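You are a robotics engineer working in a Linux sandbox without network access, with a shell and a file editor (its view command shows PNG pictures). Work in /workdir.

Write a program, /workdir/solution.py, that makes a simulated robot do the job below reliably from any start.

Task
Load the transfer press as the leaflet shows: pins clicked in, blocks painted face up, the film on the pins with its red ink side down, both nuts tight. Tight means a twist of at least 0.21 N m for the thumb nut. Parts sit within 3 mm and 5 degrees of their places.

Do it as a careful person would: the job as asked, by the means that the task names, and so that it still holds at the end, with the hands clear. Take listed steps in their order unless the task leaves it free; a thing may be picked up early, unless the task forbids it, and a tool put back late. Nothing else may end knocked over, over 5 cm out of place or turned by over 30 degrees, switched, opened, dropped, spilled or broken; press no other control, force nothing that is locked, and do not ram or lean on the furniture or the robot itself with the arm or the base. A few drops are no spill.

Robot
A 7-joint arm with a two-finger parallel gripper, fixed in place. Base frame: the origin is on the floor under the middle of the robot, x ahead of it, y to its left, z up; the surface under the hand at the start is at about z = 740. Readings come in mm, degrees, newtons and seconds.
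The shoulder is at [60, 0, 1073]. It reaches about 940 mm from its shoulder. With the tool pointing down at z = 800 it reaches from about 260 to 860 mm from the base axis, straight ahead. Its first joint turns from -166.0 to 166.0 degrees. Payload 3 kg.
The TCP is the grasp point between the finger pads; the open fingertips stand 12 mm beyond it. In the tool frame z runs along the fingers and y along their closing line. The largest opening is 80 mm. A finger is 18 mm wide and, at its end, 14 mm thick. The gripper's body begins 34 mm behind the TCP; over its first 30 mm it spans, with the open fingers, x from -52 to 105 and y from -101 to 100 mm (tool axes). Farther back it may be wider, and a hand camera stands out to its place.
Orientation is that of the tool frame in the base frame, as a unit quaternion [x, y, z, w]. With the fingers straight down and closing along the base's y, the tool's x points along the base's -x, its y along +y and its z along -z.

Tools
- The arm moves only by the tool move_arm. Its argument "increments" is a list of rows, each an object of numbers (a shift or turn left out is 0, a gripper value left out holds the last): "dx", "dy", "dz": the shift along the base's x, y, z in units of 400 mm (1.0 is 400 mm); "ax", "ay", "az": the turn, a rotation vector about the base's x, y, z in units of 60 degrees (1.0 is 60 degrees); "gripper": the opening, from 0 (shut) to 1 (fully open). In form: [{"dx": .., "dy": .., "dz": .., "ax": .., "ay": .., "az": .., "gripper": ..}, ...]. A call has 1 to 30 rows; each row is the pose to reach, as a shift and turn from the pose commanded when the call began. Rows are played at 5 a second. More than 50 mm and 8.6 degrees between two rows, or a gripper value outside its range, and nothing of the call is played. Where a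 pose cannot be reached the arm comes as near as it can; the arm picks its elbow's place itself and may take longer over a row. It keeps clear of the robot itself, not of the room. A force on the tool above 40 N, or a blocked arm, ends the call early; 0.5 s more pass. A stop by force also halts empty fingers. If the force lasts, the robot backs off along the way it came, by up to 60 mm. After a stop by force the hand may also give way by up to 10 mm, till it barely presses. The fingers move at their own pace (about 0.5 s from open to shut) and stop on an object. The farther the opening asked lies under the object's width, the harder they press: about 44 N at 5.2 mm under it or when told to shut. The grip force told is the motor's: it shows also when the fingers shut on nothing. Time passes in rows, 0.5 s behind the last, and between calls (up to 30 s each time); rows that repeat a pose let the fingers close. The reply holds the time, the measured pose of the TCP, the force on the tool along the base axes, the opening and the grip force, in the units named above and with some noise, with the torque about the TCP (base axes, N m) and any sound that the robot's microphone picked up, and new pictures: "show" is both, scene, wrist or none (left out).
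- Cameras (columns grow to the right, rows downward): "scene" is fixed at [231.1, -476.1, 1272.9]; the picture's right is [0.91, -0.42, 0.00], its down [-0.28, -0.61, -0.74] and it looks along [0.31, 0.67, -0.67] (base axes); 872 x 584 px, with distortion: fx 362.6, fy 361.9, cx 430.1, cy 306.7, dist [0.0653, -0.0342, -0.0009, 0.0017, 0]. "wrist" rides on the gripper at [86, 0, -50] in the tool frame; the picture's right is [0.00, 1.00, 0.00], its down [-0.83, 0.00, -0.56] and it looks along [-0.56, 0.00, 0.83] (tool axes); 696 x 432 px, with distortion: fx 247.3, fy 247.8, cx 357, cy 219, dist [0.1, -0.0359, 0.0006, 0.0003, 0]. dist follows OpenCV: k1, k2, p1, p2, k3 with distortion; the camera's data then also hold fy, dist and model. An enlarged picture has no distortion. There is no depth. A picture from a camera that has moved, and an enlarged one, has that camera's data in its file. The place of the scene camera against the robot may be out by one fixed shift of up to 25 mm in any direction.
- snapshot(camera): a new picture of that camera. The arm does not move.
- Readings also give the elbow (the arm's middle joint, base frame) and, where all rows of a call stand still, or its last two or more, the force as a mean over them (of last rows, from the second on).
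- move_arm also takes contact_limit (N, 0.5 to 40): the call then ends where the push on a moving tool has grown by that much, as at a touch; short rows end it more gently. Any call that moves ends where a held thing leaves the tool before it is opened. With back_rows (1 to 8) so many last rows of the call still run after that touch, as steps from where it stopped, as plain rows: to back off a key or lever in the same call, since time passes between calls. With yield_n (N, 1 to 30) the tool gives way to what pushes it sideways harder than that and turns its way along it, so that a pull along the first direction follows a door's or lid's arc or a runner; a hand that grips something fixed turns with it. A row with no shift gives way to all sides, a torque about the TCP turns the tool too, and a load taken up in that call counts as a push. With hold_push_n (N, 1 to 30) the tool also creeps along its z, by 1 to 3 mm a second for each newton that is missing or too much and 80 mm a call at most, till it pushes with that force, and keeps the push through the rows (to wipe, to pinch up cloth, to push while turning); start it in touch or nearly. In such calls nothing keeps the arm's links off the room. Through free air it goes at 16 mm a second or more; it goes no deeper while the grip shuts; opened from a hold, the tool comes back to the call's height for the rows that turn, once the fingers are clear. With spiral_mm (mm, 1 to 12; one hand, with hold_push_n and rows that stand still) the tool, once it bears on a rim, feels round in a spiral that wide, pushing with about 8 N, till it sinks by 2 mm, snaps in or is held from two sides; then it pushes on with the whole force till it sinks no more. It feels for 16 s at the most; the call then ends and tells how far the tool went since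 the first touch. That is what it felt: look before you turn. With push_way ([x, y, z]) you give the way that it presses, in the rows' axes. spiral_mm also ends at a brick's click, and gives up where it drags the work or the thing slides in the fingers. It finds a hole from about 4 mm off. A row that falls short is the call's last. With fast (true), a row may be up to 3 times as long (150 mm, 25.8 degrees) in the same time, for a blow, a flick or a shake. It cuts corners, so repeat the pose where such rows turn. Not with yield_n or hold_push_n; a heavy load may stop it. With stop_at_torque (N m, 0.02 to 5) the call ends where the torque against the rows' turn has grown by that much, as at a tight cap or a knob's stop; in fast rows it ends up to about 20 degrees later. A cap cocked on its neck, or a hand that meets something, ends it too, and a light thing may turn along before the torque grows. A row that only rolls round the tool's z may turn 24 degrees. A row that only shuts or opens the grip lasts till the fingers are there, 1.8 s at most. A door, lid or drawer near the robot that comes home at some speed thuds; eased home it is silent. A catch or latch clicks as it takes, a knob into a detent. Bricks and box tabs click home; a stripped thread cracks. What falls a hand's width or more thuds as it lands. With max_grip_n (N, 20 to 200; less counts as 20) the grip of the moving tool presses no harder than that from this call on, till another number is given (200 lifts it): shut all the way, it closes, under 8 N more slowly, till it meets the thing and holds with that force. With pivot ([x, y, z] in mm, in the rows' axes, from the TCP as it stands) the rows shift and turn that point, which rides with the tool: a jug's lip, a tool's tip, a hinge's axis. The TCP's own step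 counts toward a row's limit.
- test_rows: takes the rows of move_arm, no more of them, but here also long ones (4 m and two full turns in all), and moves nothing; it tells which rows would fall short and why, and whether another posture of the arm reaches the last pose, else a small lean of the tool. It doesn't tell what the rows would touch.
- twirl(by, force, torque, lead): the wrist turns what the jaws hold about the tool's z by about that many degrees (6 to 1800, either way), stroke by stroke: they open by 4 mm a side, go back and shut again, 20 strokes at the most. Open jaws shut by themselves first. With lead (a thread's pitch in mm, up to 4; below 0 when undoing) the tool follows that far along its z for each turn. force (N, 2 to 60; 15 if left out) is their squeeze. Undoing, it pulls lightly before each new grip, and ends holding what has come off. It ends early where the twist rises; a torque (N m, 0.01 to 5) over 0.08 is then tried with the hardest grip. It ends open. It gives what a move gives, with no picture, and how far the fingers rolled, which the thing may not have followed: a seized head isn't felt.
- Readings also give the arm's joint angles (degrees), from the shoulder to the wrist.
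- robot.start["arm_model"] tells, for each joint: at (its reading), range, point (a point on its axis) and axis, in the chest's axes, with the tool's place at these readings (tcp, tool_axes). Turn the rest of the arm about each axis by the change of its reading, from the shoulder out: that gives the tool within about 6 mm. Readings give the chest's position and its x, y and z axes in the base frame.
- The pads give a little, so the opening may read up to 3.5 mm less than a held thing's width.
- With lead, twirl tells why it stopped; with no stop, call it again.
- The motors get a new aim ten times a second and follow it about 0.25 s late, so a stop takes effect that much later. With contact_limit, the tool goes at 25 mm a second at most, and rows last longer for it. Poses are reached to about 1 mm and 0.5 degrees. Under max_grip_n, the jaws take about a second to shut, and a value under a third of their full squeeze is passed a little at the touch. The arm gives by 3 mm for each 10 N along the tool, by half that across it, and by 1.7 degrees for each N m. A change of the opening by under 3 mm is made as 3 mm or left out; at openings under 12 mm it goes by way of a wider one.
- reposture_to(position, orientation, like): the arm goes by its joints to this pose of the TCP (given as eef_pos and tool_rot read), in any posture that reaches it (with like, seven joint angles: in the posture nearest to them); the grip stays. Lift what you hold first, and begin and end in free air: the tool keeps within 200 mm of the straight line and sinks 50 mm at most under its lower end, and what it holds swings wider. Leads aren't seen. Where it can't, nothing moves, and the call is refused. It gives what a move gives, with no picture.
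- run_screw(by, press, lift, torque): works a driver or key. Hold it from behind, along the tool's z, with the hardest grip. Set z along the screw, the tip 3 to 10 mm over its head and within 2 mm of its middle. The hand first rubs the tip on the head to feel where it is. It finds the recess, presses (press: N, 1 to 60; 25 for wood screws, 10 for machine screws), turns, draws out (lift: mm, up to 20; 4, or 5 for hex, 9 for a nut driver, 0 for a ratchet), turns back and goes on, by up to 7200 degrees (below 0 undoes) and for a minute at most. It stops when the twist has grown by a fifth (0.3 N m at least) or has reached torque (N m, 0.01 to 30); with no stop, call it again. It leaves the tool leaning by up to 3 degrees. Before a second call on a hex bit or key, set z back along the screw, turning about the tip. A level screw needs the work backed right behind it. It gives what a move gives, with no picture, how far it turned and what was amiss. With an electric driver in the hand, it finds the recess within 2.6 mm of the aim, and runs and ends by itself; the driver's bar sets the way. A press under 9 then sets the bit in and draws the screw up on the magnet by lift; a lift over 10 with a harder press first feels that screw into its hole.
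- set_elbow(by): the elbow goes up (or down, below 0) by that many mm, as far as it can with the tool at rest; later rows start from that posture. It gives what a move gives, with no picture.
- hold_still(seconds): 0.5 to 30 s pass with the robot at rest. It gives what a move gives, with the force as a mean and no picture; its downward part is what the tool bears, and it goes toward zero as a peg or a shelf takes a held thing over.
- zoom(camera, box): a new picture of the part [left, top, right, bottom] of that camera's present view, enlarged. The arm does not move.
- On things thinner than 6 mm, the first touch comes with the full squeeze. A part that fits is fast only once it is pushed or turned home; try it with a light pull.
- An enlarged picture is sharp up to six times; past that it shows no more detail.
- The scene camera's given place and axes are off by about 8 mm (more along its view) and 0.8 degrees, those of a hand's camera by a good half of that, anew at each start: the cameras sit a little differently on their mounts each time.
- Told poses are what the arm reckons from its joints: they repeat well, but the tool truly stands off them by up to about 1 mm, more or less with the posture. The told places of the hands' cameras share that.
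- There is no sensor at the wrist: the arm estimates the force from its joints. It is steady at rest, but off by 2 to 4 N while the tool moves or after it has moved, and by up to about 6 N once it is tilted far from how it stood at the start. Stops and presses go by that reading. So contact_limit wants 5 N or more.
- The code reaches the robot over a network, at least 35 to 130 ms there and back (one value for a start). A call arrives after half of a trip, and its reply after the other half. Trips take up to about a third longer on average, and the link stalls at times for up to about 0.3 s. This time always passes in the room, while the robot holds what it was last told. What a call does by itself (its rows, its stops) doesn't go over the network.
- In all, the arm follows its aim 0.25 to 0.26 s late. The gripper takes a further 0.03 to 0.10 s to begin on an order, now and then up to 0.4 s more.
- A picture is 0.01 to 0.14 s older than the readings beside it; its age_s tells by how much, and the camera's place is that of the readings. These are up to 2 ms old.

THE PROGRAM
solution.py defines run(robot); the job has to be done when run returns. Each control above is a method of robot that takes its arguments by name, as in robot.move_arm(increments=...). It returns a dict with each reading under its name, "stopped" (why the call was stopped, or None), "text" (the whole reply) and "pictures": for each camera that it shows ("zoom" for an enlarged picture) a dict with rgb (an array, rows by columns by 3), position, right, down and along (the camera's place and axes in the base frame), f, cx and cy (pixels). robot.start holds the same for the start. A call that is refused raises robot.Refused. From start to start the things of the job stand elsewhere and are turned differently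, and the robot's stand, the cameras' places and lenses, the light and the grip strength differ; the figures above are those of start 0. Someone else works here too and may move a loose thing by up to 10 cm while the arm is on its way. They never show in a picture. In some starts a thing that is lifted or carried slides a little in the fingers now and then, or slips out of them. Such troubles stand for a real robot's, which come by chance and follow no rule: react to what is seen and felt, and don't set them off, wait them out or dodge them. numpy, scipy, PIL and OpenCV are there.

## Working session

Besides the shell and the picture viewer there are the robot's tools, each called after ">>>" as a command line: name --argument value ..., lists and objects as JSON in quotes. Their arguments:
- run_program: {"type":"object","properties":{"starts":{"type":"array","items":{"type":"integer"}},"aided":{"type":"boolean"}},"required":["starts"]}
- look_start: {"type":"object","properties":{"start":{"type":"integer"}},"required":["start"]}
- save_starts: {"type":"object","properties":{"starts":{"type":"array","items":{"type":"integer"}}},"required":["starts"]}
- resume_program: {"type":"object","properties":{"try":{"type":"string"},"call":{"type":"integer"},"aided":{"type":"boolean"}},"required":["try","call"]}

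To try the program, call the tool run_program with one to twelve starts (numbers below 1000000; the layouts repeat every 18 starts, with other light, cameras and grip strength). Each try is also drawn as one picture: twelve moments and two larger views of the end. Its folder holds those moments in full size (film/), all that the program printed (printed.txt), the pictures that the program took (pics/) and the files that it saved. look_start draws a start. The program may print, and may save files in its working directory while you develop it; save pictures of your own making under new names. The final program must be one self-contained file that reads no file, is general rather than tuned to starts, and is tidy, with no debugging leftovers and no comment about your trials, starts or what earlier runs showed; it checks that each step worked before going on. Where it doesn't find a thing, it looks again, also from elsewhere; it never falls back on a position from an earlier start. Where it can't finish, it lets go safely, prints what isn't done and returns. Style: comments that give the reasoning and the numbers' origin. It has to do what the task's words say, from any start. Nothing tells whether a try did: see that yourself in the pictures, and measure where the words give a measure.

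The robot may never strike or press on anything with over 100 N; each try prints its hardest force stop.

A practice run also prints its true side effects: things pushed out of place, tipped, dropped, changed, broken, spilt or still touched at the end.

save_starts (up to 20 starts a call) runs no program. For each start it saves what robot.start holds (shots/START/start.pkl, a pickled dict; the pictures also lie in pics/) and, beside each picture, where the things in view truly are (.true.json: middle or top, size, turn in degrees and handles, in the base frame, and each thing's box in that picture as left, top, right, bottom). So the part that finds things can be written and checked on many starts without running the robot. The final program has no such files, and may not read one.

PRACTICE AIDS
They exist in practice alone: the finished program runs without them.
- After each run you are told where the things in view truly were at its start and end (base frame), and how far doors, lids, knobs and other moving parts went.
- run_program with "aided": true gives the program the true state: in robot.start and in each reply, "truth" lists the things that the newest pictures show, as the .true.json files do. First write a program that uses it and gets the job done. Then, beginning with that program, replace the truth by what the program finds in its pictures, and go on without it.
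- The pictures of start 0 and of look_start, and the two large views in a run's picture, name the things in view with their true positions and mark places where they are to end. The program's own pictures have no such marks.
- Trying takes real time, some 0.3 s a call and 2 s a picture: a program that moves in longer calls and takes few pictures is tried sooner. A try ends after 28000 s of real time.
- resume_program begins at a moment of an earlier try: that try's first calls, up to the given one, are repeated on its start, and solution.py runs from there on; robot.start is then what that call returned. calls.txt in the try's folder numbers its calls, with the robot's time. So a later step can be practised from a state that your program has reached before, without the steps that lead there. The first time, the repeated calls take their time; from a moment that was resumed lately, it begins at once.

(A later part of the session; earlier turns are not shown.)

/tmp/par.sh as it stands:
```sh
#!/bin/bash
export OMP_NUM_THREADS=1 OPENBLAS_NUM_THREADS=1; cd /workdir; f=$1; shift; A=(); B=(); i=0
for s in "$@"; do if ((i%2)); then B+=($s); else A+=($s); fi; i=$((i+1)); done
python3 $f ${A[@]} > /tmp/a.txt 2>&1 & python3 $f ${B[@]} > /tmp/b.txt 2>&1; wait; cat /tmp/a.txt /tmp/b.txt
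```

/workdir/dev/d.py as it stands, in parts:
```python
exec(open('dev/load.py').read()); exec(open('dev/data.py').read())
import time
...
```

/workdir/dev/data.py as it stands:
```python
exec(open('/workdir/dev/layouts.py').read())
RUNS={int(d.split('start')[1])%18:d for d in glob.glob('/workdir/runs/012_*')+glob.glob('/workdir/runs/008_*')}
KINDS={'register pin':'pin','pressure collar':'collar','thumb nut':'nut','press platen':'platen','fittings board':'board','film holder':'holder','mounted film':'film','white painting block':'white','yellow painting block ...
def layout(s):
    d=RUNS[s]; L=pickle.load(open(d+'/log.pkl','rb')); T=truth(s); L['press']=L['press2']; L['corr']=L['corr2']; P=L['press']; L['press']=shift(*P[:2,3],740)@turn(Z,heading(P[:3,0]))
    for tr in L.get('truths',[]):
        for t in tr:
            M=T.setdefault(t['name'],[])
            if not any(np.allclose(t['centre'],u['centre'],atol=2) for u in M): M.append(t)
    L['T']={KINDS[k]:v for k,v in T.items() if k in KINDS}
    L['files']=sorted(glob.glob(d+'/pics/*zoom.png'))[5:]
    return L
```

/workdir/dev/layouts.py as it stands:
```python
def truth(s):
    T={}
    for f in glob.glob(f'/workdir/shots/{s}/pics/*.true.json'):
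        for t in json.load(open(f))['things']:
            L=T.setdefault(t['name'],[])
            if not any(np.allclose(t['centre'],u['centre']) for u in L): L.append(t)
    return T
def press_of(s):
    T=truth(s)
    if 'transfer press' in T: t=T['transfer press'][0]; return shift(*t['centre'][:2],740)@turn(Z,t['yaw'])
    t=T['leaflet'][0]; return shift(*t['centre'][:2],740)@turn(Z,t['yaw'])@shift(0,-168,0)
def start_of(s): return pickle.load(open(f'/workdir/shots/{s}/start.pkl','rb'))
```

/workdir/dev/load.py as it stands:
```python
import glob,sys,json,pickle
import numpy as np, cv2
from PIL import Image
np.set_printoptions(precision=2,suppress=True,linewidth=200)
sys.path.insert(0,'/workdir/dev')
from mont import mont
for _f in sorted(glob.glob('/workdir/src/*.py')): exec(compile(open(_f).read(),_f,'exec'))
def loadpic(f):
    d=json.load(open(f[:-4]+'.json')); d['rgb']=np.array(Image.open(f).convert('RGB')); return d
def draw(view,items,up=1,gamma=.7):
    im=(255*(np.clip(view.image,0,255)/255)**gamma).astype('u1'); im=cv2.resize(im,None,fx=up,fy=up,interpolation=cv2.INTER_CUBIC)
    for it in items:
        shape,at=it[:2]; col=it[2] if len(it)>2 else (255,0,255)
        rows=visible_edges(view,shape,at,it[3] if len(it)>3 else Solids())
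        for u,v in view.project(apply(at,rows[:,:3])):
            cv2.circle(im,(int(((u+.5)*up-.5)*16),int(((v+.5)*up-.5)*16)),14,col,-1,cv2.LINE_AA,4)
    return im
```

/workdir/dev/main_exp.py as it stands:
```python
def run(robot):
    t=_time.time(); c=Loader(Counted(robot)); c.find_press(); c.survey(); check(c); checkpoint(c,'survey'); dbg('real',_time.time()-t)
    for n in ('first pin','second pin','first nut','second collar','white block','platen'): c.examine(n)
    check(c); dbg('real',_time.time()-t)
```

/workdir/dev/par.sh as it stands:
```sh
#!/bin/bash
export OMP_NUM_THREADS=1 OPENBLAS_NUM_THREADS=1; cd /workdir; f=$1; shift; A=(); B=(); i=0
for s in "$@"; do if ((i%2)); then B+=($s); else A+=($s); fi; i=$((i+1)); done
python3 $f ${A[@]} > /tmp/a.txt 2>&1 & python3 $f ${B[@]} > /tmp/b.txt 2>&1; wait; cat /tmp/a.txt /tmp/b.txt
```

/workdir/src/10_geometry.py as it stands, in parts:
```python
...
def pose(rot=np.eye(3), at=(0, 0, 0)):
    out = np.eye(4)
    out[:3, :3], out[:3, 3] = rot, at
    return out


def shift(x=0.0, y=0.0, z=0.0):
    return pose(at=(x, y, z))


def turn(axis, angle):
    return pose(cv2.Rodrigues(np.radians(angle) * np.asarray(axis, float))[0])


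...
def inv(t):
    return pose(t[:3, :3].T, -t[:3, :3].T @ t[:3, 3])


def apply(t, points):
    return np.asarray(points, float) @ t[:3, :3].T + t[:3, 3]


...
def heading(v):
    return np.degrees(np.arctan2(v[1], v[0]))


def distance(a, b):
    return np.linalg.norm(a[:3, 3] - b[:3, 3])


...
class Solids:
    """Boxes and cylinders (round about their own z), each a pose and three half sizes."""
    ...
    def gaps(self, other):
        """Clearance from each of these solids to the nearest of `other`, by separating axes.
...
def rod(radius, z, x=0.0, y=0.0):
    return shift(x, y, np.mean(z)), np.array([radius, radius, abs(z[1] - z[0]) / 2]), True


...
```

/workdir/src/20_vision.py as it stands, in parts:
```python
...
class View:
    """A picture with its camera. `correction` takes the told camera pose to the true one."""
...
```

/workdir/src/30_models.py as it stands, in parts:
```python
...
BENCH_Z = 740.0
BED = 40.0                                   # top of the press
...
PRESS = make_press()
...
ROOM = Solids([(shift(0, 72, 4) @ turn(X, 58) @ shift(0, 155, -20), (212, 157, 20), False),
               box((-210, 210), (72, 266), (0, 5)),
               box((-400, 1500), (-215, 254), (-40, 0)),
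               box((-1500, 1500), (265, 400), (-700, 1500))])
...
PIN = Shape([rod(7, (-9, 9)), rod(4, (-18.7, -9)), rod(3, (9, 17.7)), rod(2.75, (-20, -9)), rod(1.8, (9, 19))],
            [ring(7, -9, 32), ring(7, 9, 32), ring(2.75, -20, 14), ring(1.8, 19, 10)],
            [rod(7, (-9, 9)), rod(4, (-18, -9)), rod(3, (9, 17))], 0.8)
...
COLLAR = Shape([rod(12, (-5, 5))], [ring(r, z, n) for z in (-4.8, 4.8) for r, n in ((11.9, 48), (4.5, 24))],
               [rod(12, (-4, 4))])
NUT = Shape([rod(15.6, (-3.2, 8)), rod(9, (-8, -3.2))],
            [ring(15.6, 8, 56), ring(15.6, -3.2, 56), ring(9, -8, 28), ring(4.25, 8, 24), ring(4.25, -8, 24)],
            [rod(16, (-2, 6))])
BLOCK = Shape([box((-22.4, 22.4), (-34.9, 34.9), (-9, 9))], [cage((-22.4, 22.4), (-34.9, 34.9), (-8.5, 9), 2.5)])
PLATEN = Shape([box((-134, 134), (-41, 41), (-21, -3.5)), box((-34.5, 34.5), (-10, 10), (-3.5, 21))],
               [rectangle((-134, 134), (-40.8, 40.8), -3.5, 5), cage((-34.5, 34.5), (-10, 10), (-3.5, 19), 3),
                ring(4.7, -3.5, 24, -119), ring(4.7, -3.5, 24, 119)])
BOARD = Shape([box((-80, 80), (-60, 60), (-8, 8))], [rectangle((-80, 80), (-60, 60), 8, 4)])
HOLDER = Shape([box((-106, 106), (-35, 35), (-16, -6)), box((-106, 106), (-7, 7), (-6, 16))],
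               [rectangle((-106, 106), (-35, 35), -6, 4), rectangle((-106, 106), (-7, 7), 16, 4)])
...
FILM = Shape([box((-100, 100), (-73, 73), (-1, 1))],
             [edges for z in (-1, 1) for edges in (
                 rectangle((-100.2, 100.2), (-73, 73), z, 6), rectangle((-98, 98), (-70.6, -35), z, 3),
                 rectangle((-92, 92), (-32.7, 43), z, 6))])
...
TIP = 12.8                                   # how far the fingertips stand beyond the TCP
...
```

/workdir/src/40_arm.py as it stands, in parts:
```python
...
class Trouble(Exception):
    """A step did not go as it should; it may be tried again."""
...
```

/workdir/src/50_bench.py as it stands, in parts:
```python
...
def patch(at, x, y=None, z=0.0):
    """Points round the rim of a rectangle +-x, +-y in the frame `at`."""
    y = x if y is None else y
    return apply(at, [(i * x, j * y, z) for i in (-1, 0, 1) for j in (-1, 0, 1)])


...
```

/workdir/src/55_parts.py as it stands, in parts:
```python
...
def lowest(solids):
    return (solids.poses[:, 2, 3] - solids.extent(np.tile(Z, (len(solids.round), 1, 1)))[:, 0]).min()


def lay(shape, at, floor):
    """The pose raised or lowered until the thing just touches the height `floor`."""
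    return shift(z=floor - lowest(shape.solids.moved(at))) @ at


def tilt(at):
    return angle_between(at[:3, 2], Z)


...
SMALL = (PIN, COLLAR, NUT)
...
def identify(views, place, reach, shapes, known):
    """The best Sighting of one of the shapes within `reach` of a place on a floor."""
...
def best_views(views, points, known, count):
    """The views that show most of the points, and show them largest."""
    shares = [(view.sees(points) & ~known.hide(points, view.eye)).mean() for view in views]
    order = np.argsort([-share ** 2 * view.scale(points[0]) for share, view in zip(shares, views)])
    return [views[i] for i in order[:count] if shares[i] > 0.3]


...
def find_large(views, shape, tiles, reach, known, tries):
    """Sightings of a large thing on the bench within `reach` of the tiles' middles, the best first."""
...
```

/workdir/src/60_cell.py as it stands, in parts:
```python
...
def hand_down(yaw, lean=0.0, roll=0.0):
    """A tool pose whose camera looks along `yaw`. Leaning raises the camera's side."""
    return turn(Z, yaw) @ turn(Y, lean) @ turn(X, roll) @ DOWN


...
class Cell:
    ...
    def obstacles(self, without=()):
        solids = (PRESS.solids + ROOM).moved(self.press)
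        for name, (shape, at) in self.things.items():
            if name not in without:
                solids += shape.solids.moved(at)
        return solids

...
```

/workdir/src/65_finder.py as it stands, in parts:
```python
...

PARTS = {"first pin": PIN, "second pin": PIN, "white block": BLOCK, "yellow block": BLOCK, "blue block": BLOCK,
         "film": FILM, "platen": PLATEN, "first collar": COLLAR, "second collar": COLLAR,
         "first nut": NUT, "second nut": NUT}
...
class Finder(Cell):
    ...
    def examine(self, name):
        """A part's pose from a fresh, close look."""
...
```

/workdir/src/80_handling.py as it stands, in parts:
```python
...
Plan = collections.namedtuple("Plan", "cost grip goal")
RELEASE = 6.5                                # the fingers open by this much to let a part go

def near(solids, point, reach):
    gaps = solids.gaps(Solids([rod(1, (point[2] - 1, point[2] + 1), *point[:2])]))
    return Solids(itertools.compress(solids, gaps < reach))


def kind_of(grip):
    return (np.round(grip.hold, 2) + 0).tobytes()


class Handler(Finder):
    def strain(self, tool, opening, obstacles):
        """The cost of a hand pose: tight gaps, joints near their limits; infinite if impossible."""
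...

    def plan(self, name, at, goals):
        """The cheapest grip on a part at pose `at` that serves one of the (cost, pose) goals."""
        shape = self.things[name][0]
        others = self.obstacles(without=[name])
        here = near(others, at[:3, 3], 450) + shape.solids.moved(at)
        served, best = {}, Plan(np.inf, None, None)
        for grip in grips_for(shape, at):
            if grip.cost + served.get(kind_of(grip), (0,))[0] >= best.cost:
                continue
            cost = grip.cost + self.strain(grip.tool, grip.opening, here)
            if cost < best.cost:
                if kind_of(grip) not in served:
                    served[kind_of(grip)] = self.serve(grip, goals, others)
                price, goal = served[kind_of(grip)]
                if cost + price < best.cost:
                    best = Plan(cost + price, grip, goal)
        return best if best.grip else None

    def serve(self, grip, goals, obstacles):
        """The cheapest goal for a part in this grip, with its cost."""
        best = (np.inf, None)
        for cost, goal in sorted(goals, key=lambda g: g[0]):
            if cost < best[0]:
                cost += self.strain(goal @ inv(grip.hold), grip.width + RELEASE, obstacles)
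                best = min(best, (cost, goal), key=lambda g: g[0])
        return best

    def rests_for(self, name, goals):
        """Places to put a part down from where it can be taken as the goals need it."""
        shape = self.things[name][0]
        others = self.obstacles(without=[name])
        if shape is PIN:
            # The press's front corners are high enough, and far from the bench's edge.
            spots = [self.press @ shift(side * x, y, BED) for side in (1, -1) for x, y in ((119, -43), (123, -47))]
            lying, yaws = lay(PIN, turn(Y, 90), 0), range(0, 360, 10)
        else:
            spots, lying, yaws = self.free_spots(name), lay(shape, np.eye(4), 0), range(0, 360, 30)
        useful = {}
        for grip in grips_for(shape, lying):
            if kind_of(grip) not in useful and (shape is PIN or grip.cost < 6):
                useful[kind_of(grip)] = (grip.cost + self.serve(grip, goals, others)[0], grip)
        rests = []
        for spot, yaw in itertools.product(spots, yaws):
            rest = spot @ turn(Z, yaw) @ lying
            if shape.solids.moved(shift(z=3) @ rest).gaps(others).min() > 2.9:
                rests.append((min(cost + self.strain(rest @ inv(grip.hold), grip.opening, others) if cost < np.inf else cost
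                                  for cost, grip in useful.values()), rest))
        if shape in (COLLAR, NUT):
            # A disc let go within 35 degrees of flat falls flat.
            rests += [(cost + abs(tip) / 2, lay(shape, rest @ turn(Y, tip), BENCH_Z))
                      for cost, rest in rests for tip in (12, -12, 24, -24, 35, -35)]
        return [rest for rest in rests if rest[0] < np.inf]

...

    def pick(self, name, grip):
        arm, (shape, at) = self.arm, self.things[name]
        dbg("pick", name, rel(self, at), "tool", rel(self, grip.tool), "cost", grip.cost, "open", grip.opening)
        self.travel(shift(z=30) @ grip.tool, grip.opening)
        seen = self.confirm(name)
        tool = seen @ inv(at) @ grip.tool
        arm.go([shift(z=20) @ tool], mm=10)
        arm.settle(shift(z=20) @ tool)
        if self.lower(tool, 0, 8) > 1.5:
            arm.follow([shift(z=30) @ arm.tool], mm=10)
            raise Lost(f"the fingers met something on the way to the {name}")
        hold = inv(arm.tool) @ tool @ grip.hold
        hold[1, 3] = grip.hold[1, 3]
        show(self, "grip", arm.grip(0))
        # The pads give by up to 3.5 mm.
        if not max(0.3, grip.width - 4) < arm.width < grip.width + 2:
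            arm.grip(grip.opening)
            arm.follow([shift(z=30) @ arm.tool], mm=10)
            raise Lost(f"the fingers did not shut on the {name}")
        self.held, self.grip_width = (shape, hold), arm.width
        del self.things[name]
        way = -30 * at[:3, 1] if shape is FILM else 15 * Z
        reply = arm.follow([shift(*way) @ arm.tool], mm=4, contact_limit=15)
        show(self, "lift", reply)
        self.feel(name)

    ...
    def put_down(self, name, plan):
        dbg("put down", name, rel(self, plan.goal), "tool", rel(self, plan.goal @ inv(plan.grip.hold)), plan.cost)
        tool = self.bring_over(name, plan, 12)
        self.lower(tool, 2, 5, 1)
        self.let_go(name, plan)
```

View /tmp/top.png

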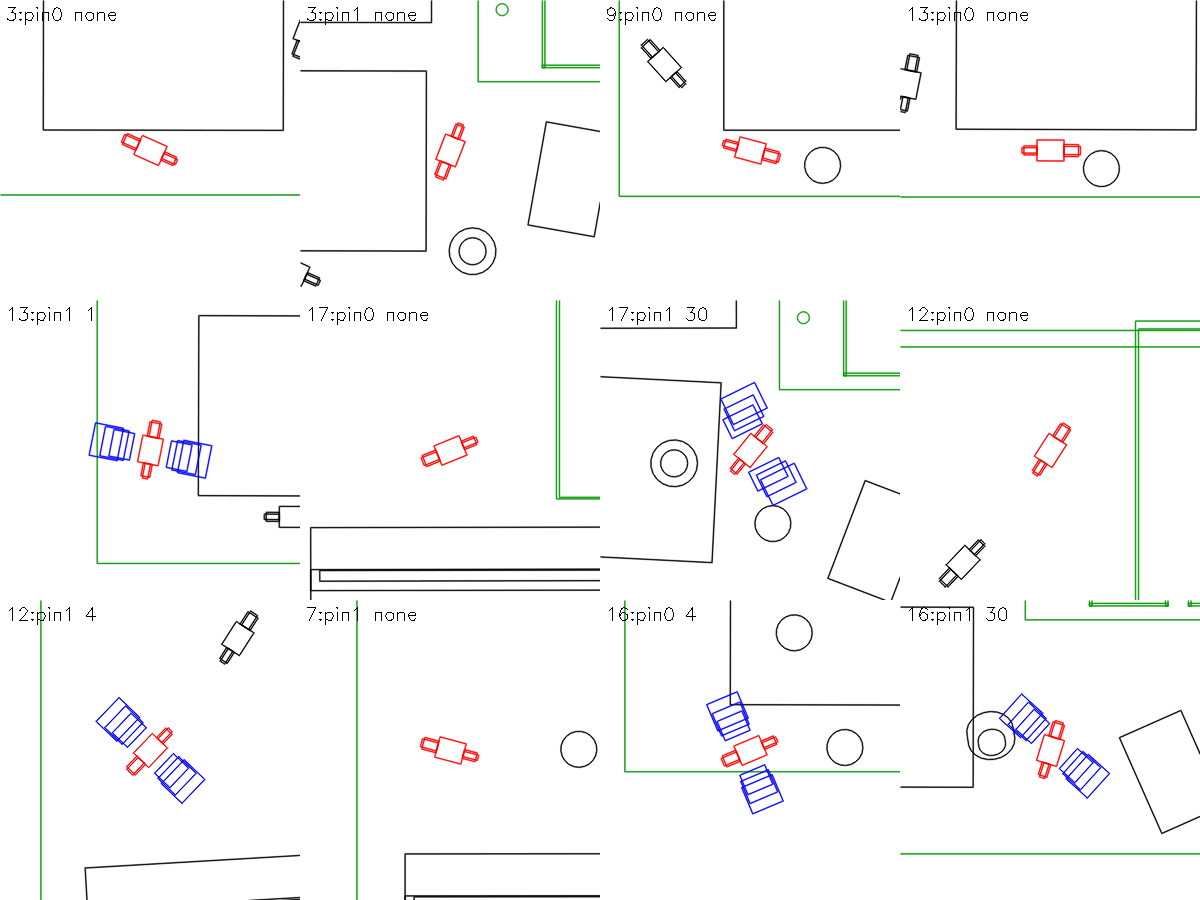

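```bash
cd /workdir
cat > src/70_grips.py <<'EOF'


# ---------------------------------------------------------------------------------------------
# Ways to take hold of each part. Each has a cost, which says how far it is from the plain way.
# ---------------------------------------------------------------------------------------------

# `hold` is the part's pose in the tool frame once the fingers have shut on its `width`. A `rough`
# grip shifts or turns the part as it shuts, so it only serves to get it out of a tight place.
Grip = collections.namedtuple("Grip", "cost tool hold opening width rough")

# A pin has to turn by 90 degrees. Taken at these leans it goes in at -20 to -28, where the palm
# clears the studs; for that the pin has to lie on something, or the palm meets the bench.
PIN_LEANS = (70, 66, 62)


def level_grips(at, point, width, yaws, leans, slides, tips, cost=0.0, rough=False):
    """Grips at a point with the closing line level and the fingertips no lower than `tips`."""
    for yaw, lean, slide in itertools.product(yaws, leans, slides):
        tool = pose(hand_down(yaw, lean)[:3, :3], point + slide * turn(Z, yaw)[:3, 0])
        drop = TIP * np.cos(np.radians(lean)) + 9 * abs(np.sin(np.radians(lean)))
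        tool[2, 3] = max(tool[2, 3], tips + drop)
        for price, spare in ((0, 11), (4, 6.5)):
            yield Grip(cost + abs(lean) / 3 + abs(slide - slides[0]) + price, tool, inv(tool) @ at,
                       min(80, width + spare), width, rough)


def disc_grips(shape, at):
    """Grips across a collar or a nut; only one that lies flat can be taken from any side."""
    centre, width = at[:3, 3], 2 * shape.solids.halves[0, 0]
    tips = lowest(shape.solids.moved(at)) + 1.5
    if 10 < tilt(at) < 170:
        for skew, rise in itertools.product((0, 12, -12, 25, -25), (0, 5)):
            yaws = heading(at[:3, 2]) + skew + np.array([0, 180])
            yield from level_grips(at, centre, width, yaws, (0, 12, -12, 24, -24, 36, 48), (0, 4, -4), tips + rise,
                                   abs(skew) / 2 + rise, skew != 0)
    else:
        for yaw in range(0, 360, 10):
            turned = shift(*centre) @ turn(Z, yaw) @ turn(Y, 180 * round(tilt(at) / 180))
            yield from level_grips(turned, centre, width, [yaw], (0, 15, -15, 30), (0, 4, -4), tips)


def pin_grips(at):
    centre, along, tips = at[:3, 3], heading(at[:3, 2]), at[2, 3] - 5.5
    leans = (0, 12, -12, 24, -24, 36, 48)
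    yield from level_grips(at, centre, 14, (along, along + 180), leans, (0, 4, -4), tips)
    # Held towards its thin end, so that the fingertips stay above the press as it goes in.
    yield from level_grips(at, centre, 14, [along], PIN_LEANS, (11,), tips)
    # Beside the board there is room only at its ends. The pads' friction holds it there, even askew.
    for skew in (0, 8, -8, 16, -16):
        yield from level_grips(at, centre - 0.5 * at[:3, 2], 39, (along + skew + 90, along + skew - 90),
                               leans[:5], (0, 2, -2, 4, -4), tips, 10 + abs(skew), True)
    # Where the palm has no room over it, the hand stands aside and one finger sweeps it to the other.
    for skew, aside in itertools.product((0, 12, -12, 24, -24, 36, -36), (0, 10, -10, 20, -20, 25, -25)):
        middle = centre + aside * turn(Z, along + skew)[:3, 1]
        # Askew, the pin takes up more of the gap between the 18 mm wide pads.
        width = 2 * abs(aside) + (14 + 18 * abs(np.sin(np.radians(skew)))) / np.cos(np.radians(skew))
        yield from level_grips(shift(*middle - centre) @ at, middle, width, (along + skew, along + skew + 180),
                               leans[:6], (0,), tips, 5 + abs(skew) + abs(aside) / 2, True)


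def film_grips(at):
    """Grips on the faces of the film's red tab, coming in askew: the wrist cannot bend far
    enough to offer it to the press from straight ahead."""
    for side, slant in itertools.product((1, -1), range(-75, 76, 15)):
        hand = shift(80 * np.sin(np.radians(slant)), -63) @ turn(Z, slant) @ pose(np.c_[side * X, -side * Z, Y])
        yield Grip(abs(abs(slant) - 30) / 5, at @ hand, inv(hand), 22, 2, False)


def grips_for(shape, at):
    along = heading(at[:3, 0])
    if shape is FILM:
        grips = film_grips(at)
    elif shape is PLATEN:
        grips = level_grips(at, apply(at, (0, 0, 11)), 20, (along, along + 180), (0, 12, -12, 24, -24, 36, 45), (0,), at[2, 3])
    elif shape is BLOCK:
        # The fingertips stay 8 mm up its side, to end above the pocket's rim.
        grips = (grip for width, yaw in ((69.8, along), (44.8, along + 90)) for grip in level_grips(
            at, at[:3, 3], width, (yaw, yaw + 180), (0, 12, -12, 24), (0, 5, -5, 10, -10), at[2, 3] - 1))
    else:
        grips = pin_grips(at) if shape is PIN else disc_grips(shape, at)
    return sorted(grips, key=lambda grip: grip.cost)


def exact(grip):
    return not grip.rough


def coaxial(grip):
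    return exact(grip) and abs(grip.hold[2, 2]) > 0.999 and abs(grip.hold[0, 3]) < 0.1


def anyhow(grip):
    return True
EOF
python3 - <<'EOF'
s=open('/workdir/src/80_handling.py').read()
a=s.index("    def plan("); b=s.index("    def serve(")
s=s[:a]+'''    def plan(self, name, goals, suits, without=None):
        """The cheapest suitable grip on a part that serves one of the (cost, pose) goals; or None."""
        shape, at = self.things[name]
        others = self.obstacles(without=[name, without])
        here = near(others, at[:3, 3], 450) + shape.solids.moved(at)
        served, best = {}, Plan(np.inf, None, None)
        for grip in filter(suits, grips_for(shape, at)) if goals else ():
            if grip.cost + served.get(kind_of(grip), (0,))[0] >= best.cost:
                continue
            cost = grip.cost + self.strain(grip.tool, grip.opening, here)
            if cost < best.cost:
                if kind_of(grip) not in served:
                    served[kind_of(grip)] = self.serve(grip, goals, others)
                price, goal = served[kind_of(grip)]
                if cost + price < best.cost:
                    best = Plan(cost + price, grip, goal)
        return best if best.grip else None

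'''+s[b:]
a=s.index("    def rests_for("); b=s.index("    def pick(")
s=s[:a]+'''    def perches(self, name, goals):
        """Ways to lay a pin on a front corner of the press, from where it can be taken for the goals."""
        others, lying = self.obstacles(without=[name]), lay(PIN, turn(Y, 90), 0)
        useful = [(grip.cost + self.serve(grip, goals, others)[0], grip) for grip in grips_for(PIN, lying)
                  if exact(grip) and grip.opening > 24 and grip.cost >= min(PIN_LEANS) / 3 and grip.hold[0, 2] < -0.3]
        perches = []
        for side, (x, y), yaw in itertools.product((1, -1), ((119, -43), (123, -47)), range(0, 360, 10)):
            perch = self.press @ shift(side * x, y, BED) @ turn(Z, yaw) @ lying
            if PIN.solids.moved(shift(z=3) @ perch).gaps(others).min() > 2.9:
                perches += [(cost + self.strain(perch @ inv(grip.hold), grip.opening, others), perch)
                            for cost, grip in useful if cost < np.inf]
        return list({perch.tobytes(): (cost, perch) for cost, perch in sorted(perches, key=lambda p: -p[0]) if cost < np.inf}.values())

    def parks(self, name, shun=None):
        """Ways to lay a part on the roomiest places of the bench's front strip, not near `shun`."""
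        shape, at = self.things.get(name) or (self.held[0], self.arm.tool)
        spots = [self.press @ shift(x, y) for x in range(-360, 370, 15) for y in (-170, -155, -140, -125, -110)]
        columns = Solids(rod(1, (BENCH_Z + 1, BENCH_Z + 220), *spot[:2, 3]) for spot in spots)
        others = Solids(solid for solid in self.obstacles(without=[name]) if solid[0][2, 3] > BENCH_Z)
        room = columns.gaps(others) - {PIN: 20, BLOCK: 41}.get(shape, 16)
        merit = np.minimum(room, 40) - [distance(spot, at) / 30 + 100 * (shun is not None and distance(spot, shun) < 90)
                                        for spot in spots]
        chosen = []
        for i in np.argsort(-merit):
            if room[i] > 3 and len(chosen) < 3 and all(distance(spots[i], spots[k]) > 60 for k in chosen):
                chosen.append(i)
        # A disc that is let go within 35 degrees of flat falls flat.
        tips = {PIN: (90,), BLOCK: (0,)}.get(shape, (0, 12, -12, 24, -24, 35, -35))
        flips = (0, 180) if shape is COLLAR or shape is NUT and at[2, 2] < -0.5 and not self.held else (0,)
        return [(merit[chosen[0]] - merit[i] + abs(tip - tips[0]) / 2,
                 lay(shape, spots[i] @ turn(Z, yaw) @ turn(Y, tip + flip), BENCH_Z))
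                for i, yaw, tip, flip in itertools.product(chosen, range(0, 360, 30), tips, flips)]

    def next_move(self, name, goals, suits):
        """What to move next, and how, to bring a part nearer to its goals; and whether that reaches one."""
        shape, at = self.things[name]
        plan = self.plan(name, goals, suits)
        if plan:
            return name, plan, True
        if shape is PIN:
            plan = self.plan(name, self.perches(name, goals), exact)
        if shape not in (FILM, PLATEN):
            goals, suits = self.parks(name), anyhow
            plan = plan or self.plan(name, goals, suits)
        if plan:
            return name, plan, False
        neighbours = [other for other in self.things if PARTS.get(other) in (*SMALL, BLOCK)
                      and other != name and other not in self.placed and distance(self.things[other][1], at) < 130]
        for other in sorted(neighbours, key=lambda other: distance(self.things[other][1], at)):
            if self.plan(name, goals, suits, without=other):
                plan = self.plan(other, self.parks(other, shun=at), anyhow)
                if plan:
                    return other, plan, False
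        raise Stuck(f"there is no way to take hold of the {name}")

    def fetch(self, name, goals, suits=exact):
        """Get a part into the hand for one of the goals; it or a neighbour may have to be shifted first."""
        for _ in range(6):
            self.examine(name)
            moved, plan, final = self.next_move(name, goals, suits)
            if moved != name:
                self.examine(moved)
                moved, plan, final = self.next_move(name, goals, suits)
            self.pick(moved, plan.grip)
            if final:
                return plan
            self.put_down(moved, plan)
        raise Trouble(f"the {name} will not lie as it is needed")

'''+s[b:]
s=s.replace("def near(solids",'''class Stuck(Trouble):
    """No grip on a part is free."""


def near(solids''')
s=s.replace("grip.width + RELEASE, obstacles)","grip.opening if grip.rough else grip.width + RELEASE, obstacles)")
open('/workdir/src/80_handling.py','w').write(s)
EOF
cat > dev/cache.py <<'EOF'
exec(open('dev/load.py').read()); exec(open('dev/data.py').read())
cv2.setNumThreads(1)
def tiles(P): return [apply(P,(x,y,0)) for x in (-300,-100,100,300) for y in (-120,20,160)]
for s in map(int,sys.argv[1:]):
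    L=layout(s); P=L['press']; T=L['T']; V=[View(loadpic(f),L['corr']) for f in L['files'][:10]]; th={}; known=(PRESS.solids+ROOM).moved(P)
    for k,n,S in (('board','board',BOARD),('holder','holder',HOLDER),('platen','platen',PLATEN),('white','white block',BLOCK),('yellow','yellow block',BLOCK),('blue','blue block',BLOCK)):
        at=shift(*T[k][0]['centre'])@turn(Z,T[k][0]['yaw']) if k in T else find_large(V,S,tiles(P),100,known,3)[0].at
        th[n]=(S,at); known+=S.solids.moved(at)
    t=T['film'][0]; th['film']=(FILM,shift(*t['centre'])@turn(Z,t['yaw'])@turn(X,-t['tilt'])); known+=FILM.solids.moved(th['film'][1])
    for k,S in (('pin',PIN),('collar',COLLAR),('nut',NUT)):
        for o,t in zip(('first ','second '),T[k]):
            p=np.array(t['centre'],float); r=identify(best_views(V,patch(shift(*p),15),known,2),p,4,{S},known)
            if r.at is None or np.linalg.norm(r.at[:3,3]-p)>4: print(s,k,'fallback',r.support); at=shift(*p)@turn(Z,t['yaw'])@turn(Y,-90 if S is PIN else 0)
            else: at=r.at; at[:2,3]=p[:2]
            th[o+k]=(S,at)
    N=dict(PIN=PIN,COLLAR=COLLAR,NUT=NUT,BLOCK=BLOCK,PLATEN=PLATEN,BOARD=BOARD,HOLDER=HOLDER,FILM=FILM)
    pickle.dump((P,{k:([n for n,v in N.items() if v is S][0],at) for k,(S,at) in th.items()}),open(f'dev/things{s}.pkl','wb'))
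EOF
dev/par.sh dev/cache.py $(seq 0 17)
```

```text
7 pin fallback 0.4134714067049646
17 pin fallback 0.4527902612757844
```

```bash
cd /workdir && wc -l src/*.py && cat src/10_geometry.py src/30_models.py
```

```text
  213 src/10_geometry.py
  248 src/20_vision.py
   87 src/30_models.py
  178 src/40_arm.py
   62 src/50_bench.py
  147 src/55_parts.py
  151 src/60_cell.py
  197 src/65_finder.py
   93 src/70_grips.py
  226 src/80_handling.py
   77 src/90_job.py
 1679 total
import collections
import itertools

import cv2
import numpy as np
from scipy.optimize import least_squares
from scipy.spatial.transform import Rotation

# ---------------------------------------------------------------------------------------------
# Poses are 4 x 4 matrices. Lengths are in mm and angles in degrees throughout.
# ---------------------------------------------------------------------------------------------

X, Y, Z = np.eye(3)


def pose(rot=np.eye(3), at=(0, 0, 0)):
    out = np.eye(4)
    out[:3, :3], out[:3, 3] = rot, at
    return out


def shift(x=0.0, y=0.0, z=0.0):
    return pose(at=(x, y, z))


def turn(axis, angle):
    return pose(cv2.Rodrigues(np.radians(angle) * np.asarray(axis, float))[0])


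def twist(v):
    """The pose of three shifts and a rotation vector."""
    return pose(cv2.Rodrigues(np.radians(np.asarray(v[3:], float)))[0], v[:3])


def untwist(t):
    return np.r_[t[:3, 3], Rotation.from_matrix(t[:3, :3]).as_rotvec(degrees=True)]


def inv(t):
    return pose(t[:3, :3].T, -t[:3, :3].T @ t[:3, 3])


def apply(t, points):
    return np.asarray(points, float) @ t[:3, :3].T + t[:3, 3]


def unit(v):
    v = np.asarray(v, float)
    return v / np.maximum(np.linalg.norm(v, axis=-1, keepdims=True), 1e-9)


def angle_between(a, b):
    return np.degrees(np.arccos(np.clip(unit(a) @ unit(b), -1, 1)))


def heading(v):
    return np.degrees(np.arctan2(v[1], v[0]))


def distance(a, b):
    return np.linalg.norm(a[:3, 3] - b[:3, 3])


def about(point, motion):
    """The turn `motion`, made about `point` instead of the origin."""
    return shift(*point) @ motion @ shift(*-np.asarray(point, float))


def swing(a, b):
    """The smallest turn that takes direction a to direction b."""
    axis = np.cross(a, b)
    if np.linalg.norm(axis) < 1e-6:
        axis = np.cross(a, (0.6, 0.8, 0.01))
    return turn(unit(axis), angle_between(a, b))


def between(a, b, part):
    """The pose `part` of the way from a to b: a straight line and a turn about one axis."""
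    spin = Rotation.from_matrix(b[:3, :3] @ a[:3, :3].T).as_rotvec(degrees=True)
    return pose(twist(np.r_[0, 0, 0, spin * part])[:3, :3] @ a[:3, :3],
                a[:3, 3] + part * (b[:3, 3] - a[:3, 3]))


def steps_between(a, b, mm, degrees):
    gap = untwist(inv(a) @ b)
    return max(1, int(np.ceil(max(np.linalg.norm(gap[:3]) / mm, np.linalg.norm(gap[3:]) / degrees))))


def cut(way, mm, degrees):
    """The poses after the first along a way, in steps of at most that size."""
    return [between(a, b, (i + 1) / n) for a, b in zip(way, way[1:])
            for n in [steps_between(a, b, mm, degrees)] for i in range(n)]


class Solids:
    """Boxes and cylinders (round about their own z), each a pose and three half sizes."""

    def __init__(self, items=()):
        items = list(items)
        self.poses = np.array([i[0] for i in items], float).reshape(-1, 4, 4)
        self.halves = np.array([i[1] for i in items], float).reshape(-1, 3)
        self.round = np.array([i[2] for i in items], bool)

    def __iter__(self):
        return zip(self.poses, self.halves, self.round)

    def __add__(self, other):
        return Solids([*self, *other])

    def moved(self, t):
        return Solids(zip(t @ self.poses, self.halves, self.round))

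    def extent(self, axes):
        """How far each solid reaches from its middle along the given axes (solid, axis, 3)."""
        local = np.abs(axes @ self.poses[:, :3, :3]) * self.halves[:, None]
        across = np.where(self.round[:, None], np.hypot(local[..., 0], local[..., 1]),
                          local[..., 0] + local[..., 1])
        return across + local[..., 2]

    def gaps(self, other):
        """Clearance from each of these solids to the nearest of `other`, by separating axes.

        It is never more than the true distance, and below zero where two solids overlap."""
        mine, theirs = len(self.round), len(other.round)
        a = np.broadcast_to(self.poses[:, None, :3, :3].swapaxes(2, 3), (mine, theirs, 3, 3))
        b = np.broadcast_to(other.poses[None, :, :3, :3].swapaxes(2, 3), (mine, theirs, 3, 3))
        offset = other.poses[None, :, :3, 3] - self.poses[:, None, :3, 3]
        crossed = np.cross(a[:, :, :, None], b[:, :, None]).reshape(mine, theirs, 9, 3)
        radial = [offset - (offset * m[:, :, 2]).sum(-1, keepdims=True) * m[:, :, 2] for m in (a, b)]
        axes = unit(np.concatenate([a, b, crossed, np.stack(radial, 2)], 2))
        gap = np.abs((axes * offset[:, :, None]).sum(-1))
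        gap -= self.extent(axes.reshape(mine, -1, 3)).reshape(gap.shape)
        gap -= other.extent(axes.swapaxes(0, 1).reshape(theirs, -1, 3)).reshape(theirs, mine, -1).swapaxes(0, 1)
        gap[np.linalg.norm(axes, axis=-1) < 0.5] = -1e3
        return gap.max(2).min(1)

    def hide(self, points, eye, shrink=0.15):
        """Which points are hidden from the eye. Solids shrink a little to spare their own edges."""
        hidden = np.zeros(len(points), bool)
        for t, half, is_round in self:
            start = apply(inv(t), points)
            ray = apply(inv(t), eye) - start
            ray[np.abs(ray) < 1e-9] = 1e-9
            half = half - shrink
            first, second = (-half - start) / ray, (half - start) / ray
            enter = np.maximum(np.minimum(first, second).max(1), 0)
            leave = np.minimum(np.maximum(first, second).min(1), 1)
            if is_round:
                speed = (ray[:, :2] ** 2).sum(1)
                nearest = -(start[:, :2] * ray[:, :2]).sum(1) / speed
                inside = nearest ** 2 - ((start[:, :2] ** 2).sum(1) - half[0] ** 2) / speed
                chord = np.sqrt(np.maximum(inside, 0))
                enter, leave = np.maximum(enter, nearest - chord), np.minimum(leave, nearest + chord)
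            hidden |= leave > enter
        return hidden


def box(x, y, z):
    """A box from its three ranges."""
    ranges = np.sort(np.array([x, y, z], float), axis=1)
    return shift(*ranges.mean(1)), (ranges[:, 1] - ranges[:, 0]) / 2, False


def rod(radius, z, x=0.0, y=0.0):
    return shift(x, y, np.mean(z)), np.array([radius, radius, abs(z[1] - z[0]) / 2]), True


def line(a, b, spacing):
    """Samples along an edge, as rows of a point and the edge's direction there."""
    a, b = np.array(a, float), np.array(b, float)
    count = max(2, int(np.linalg.norm(b - a) / spacing))
    parts = (np.arange(count)[:, None] + 0.5) / count
    return np.c_[a + parts * (b - a), np.tile(unit(b - a), (count, 1))]


def rectangle(x, y, z, spacing):
    corners = [(x[0], y[0], z), (x[1], y[0], z), (x[1], y[1], z), (x[0], y[1], z)]
    return np.vstack([line(corners[i - 1], corners[i], spacing) for i in range(4)])


def cage(x, y, z, spacing):
    """The twelve edges of a box."""
    posts = [line((i, j, z[0]), (i, j, z[1]), spacing) for i in x for j in y]
    return np.vstack([rectangle(x, y, z[0], spacing), rectangle(x, y, z[1], spacing), *posts])


def ring(radius, z, count, x=0.0, y=0.0):
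    a = np.linspace(0, 2 * np.pi, count, endpoint=False)
    c, s = np.cos(a), np.sin(a)
    return np.c_[x + radius * c, y + radius * s, z + 0 * a, -s, c, 0 * a]


class Shape:
    """A rigid thing: its solids, its sharp edges, and the rods whose flanks show as outlines."""

    def __init__(self, solids, edges=(), flanks=(), spacing=1.0):
        self.solids = Solids(solids)
        self.edges = np.vstack(edges) if len(edges) else np.zeros((0, 6))
        self.flanks, self.spacing = flanks, spacing

    def outline(self, at, eye, blockers=Solids()):
        """The edge samples that the eye sees of this thing at pose `at`, in the thing's frame."""
        local_eye = apply(inv(at), eye)
        rows = [self.edges]
        for t, half, _ in self.flanks:
            towards = local_eye - t[:3, 3]
            spread = np.degrees(np.arccos(min(1.0, half[0] / max(np.hypot(*towards[:2]), 1e-6))))
            for side in (-1, 1):
                foot = t[:3, 3] + half[0] * turn(Z, heading(towards) + side * spread)[:3, 0]
                rows.append(line(foot - half[2] * Z, foot + half[2] * Z, self.spacing))
        rows = np.vstack(rows)
        rows = rows[~self.solids.hide(rows[:, :3], local_eye)]
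        return rows[~blockers.hide(apply(at, rows[:, :3]), eye)]


# ---------------------------------------------------------------------------------------------
# The things of the job, as measured in enlarged pictures. The press frame has its origin on the
# bench under the middle of the press, x along it to the right, y towards the leaflet, z up.
# ---------------------------------------------------------------------------------------------

BENCH_Z = 740.0
BED = 40.0                                   # top of the press
POCKET_X = {"white": -66.0, "yellow": 0.0, "blue": 66.0}     # the order in the leaflet's step 3
POCKET_Y = -11.0
PIN_HOLES = [(-50.0, 44.0), (50.0, 44.0)]
STUDS = [(-119.0, -11.0), (119.0, -11.0)]
STUD_TOP = 98.5


def make_press():
    solids = [box((-135, 135), (-59, 59), (0, BED))]
    edges = [rectangle((-135, 135), (-59, 59), BED, 5)]
    for x in POCKET_X.values():
        outer_x, outer_y = (x - 26.2, x + 26.2), (POCKET_Y - 38.7, POCKET_Y + 38.7)
        # The rim's outer top edge, and the foot of the chamfer inside it.
        edges += [rectangle(outer_x, outer_y, 46.2, 4),
                  rectangle((x - 23.3, x + 23.3), (POCKET_Y - 35.9, POCKET_Y + 35.9), 44.3, 4)]
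        for s in (-1, 1):
            solids += [box((x + s * 24.5, x + s * 26.2), outer_y, (BED, 46.2)),
                       box(outer_x, (POCKET_Y + s * 37, POCKET_Y + s * 38.7), (BED, 46.2))]
    edges += [ring(4.3, BED, 20, *hole) for hole in PIN_HOLES]
    edges += [ring(2.95, STUD_TOP, 16, *stud) for stud in STUDS]
    solids += [rod(3.95, (BED, STUD_TOP - 1.5), *stud) for stud in STUDS]
    return Shape(solids, edges, [rod(3.9, (46, STUD_TOP - 3), *stud) for stud in STUDS], 2.5)


PRESS = make_press()

# The leaflet leans back at 58 degrees right behind the press; the wall is behind that.
ROOM = Solids([(shift(0, 72, 4) @ turn(X, 58) @ shift(0, 155, -20), (212, 157, 20), False),
               box((-210, 210), (72, 266), (0, 5)),
               box((-400, 1500), (-215, 254), (-40, 0)),
               box((-1500, 1500), (265, 400), (-700, 1500))])

# A pin's z runs from the thick peg to the thin one; its origin is the middle of the body.
PIN = Shape([rod(7, (-9, 9)), rod(4, (-18.7, -9)), rod(3, (9, 17.7)), rod(2.75, (-20, -9)), rod(1.8, (9, 19))],
            [ring(7, -9, 32), ring(7, 9, 32), ring(2.75, -20, 14), ring(1.8, 19, 10)],
            [rod(7, (-9, 9)), rod(4, (-18, -9)), rod(3, (9, 17))], 0.8)
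# The others have their origin in the middle of their height. The nut's boss is towards -z.
COLLAR = Shape([rod(12, (-5, 5))], [ring(r, z, n) for z in (-4.8, 4.8) for r, n in ((11.9, 48), (4.5, 24))],
               [rod(12, (-4, 4))])
NUT = Shape([rod(15.6, (-3.2, 8)), rod(9, (-8, -3.2))],
            [ring(15.6, 8, 56), ring(15.6, -3.2, 56), ring(9, -8, 28), ring(4.25, 8, 24), ring(4.25, -8, 24)],
            [rod(16, (-2, 6))])
BLOCK = Shape([box((-22.4, 22.4), (-34.9, 34.9), (-9, 9))], [cage((-22.4, 22.4), (-34.9, 34.9), (-8.5, 9), 2.5)])
PLATEN = Shape([box((-134, 134), (-41, 41), (-21, -3.5)), box((-34.5, 34.5), (-10, 10), (-3.5, 21))],
               [rectangle((-134, 134), (-40.8, 40.8), -3.5, 5), cage((-34.5, 34.5), (-10, 10), (-3.5, 19), 3),
                ring(4.7, -3.5, 24, -119), ring(4.7, -3.5, 24, 119)])
BOARD = Shape([box((-80, 80), (-60, 60), (-8, 8))], [rectangle((-80, 80), (-60, 60), 8, 4)])
HOLDER = Shape([box((-106, 106), (-35, 35), (-16, -6)), box((-106, 106), (-7, 7), (-6, 16))],
               [rectangle((-106, 106), (-35, 35), -6, 4), rectangle((-106, 106), (-7, 7), 16, 4)])
# The film lies in its x-y plane with the holes towards +y and the red side towards -z.
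FILM_HOLE_Y = 60.0
FILM = Shape([box((-100, 100), (-73, 73), (-1, 1))],
             [edges for z in (-1, 1) for edges in (
                 rectangle((-100.2, 100.2), (-73, 73), z, 6), rectangle((-98, 98), (-70.6, -35), z, 3),
                 rectangle((-92, 92), (-32.7, 43), z, 6))])


# ---------------------------------------------------------------------------------------------
# The hand, in the tool frame (outlined from the fixed camera), and its camera.
# ---------------------------------------------------------------------------------------------

MOUNT = pose(np.array([[0, -0.8267, -0.5626], [1, 0, 0], [0, -0.5626, 0.8267]]), (86.2, 0, -50.7))
MOUNT[:3, :3] = Rotation.from_matrix(MOUNT[:3, :3]).as_matrix()
DOWN = pose(np.diag([-1.0, 1, -1]))          # fingers down, the camera on the side of -x
TIP = 12.8                                   # how far the fingertips stand beyond the TCP
PALM = Solids([box((-22, 22), (-103, 103), (-60, -34)), box((-30, 30), (-104, 104), (-132, -60)),
               box((-52, -30), (-18, 18), (-87, -47)),
               (MOUNT @ shift(0, 0, -13), (15, 13, 13), False), box((30, 85), (-6, 6), (-103, -68)),
               rod(46, (-215, -112)), box((-42, 42), (-92, 0), (-160, -118))])


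def fingers(opening):
    """Each finger is a pad 14 mm thick and a shank that stands out to 26 mm."""
    inner = opening / 2
    return Solids(part for s in (-1, 1) for part in (
        box((-9, 9), (s * inner, s * (inner + 14)), (-10, TIP)),
        box((-10, 10), (s * (inner + 4), s * (inner + 20)), (-20, -10)),
        box((-11, 11), (s * (inner + 8), s * (inner + 27)), (-37, -20))))
```

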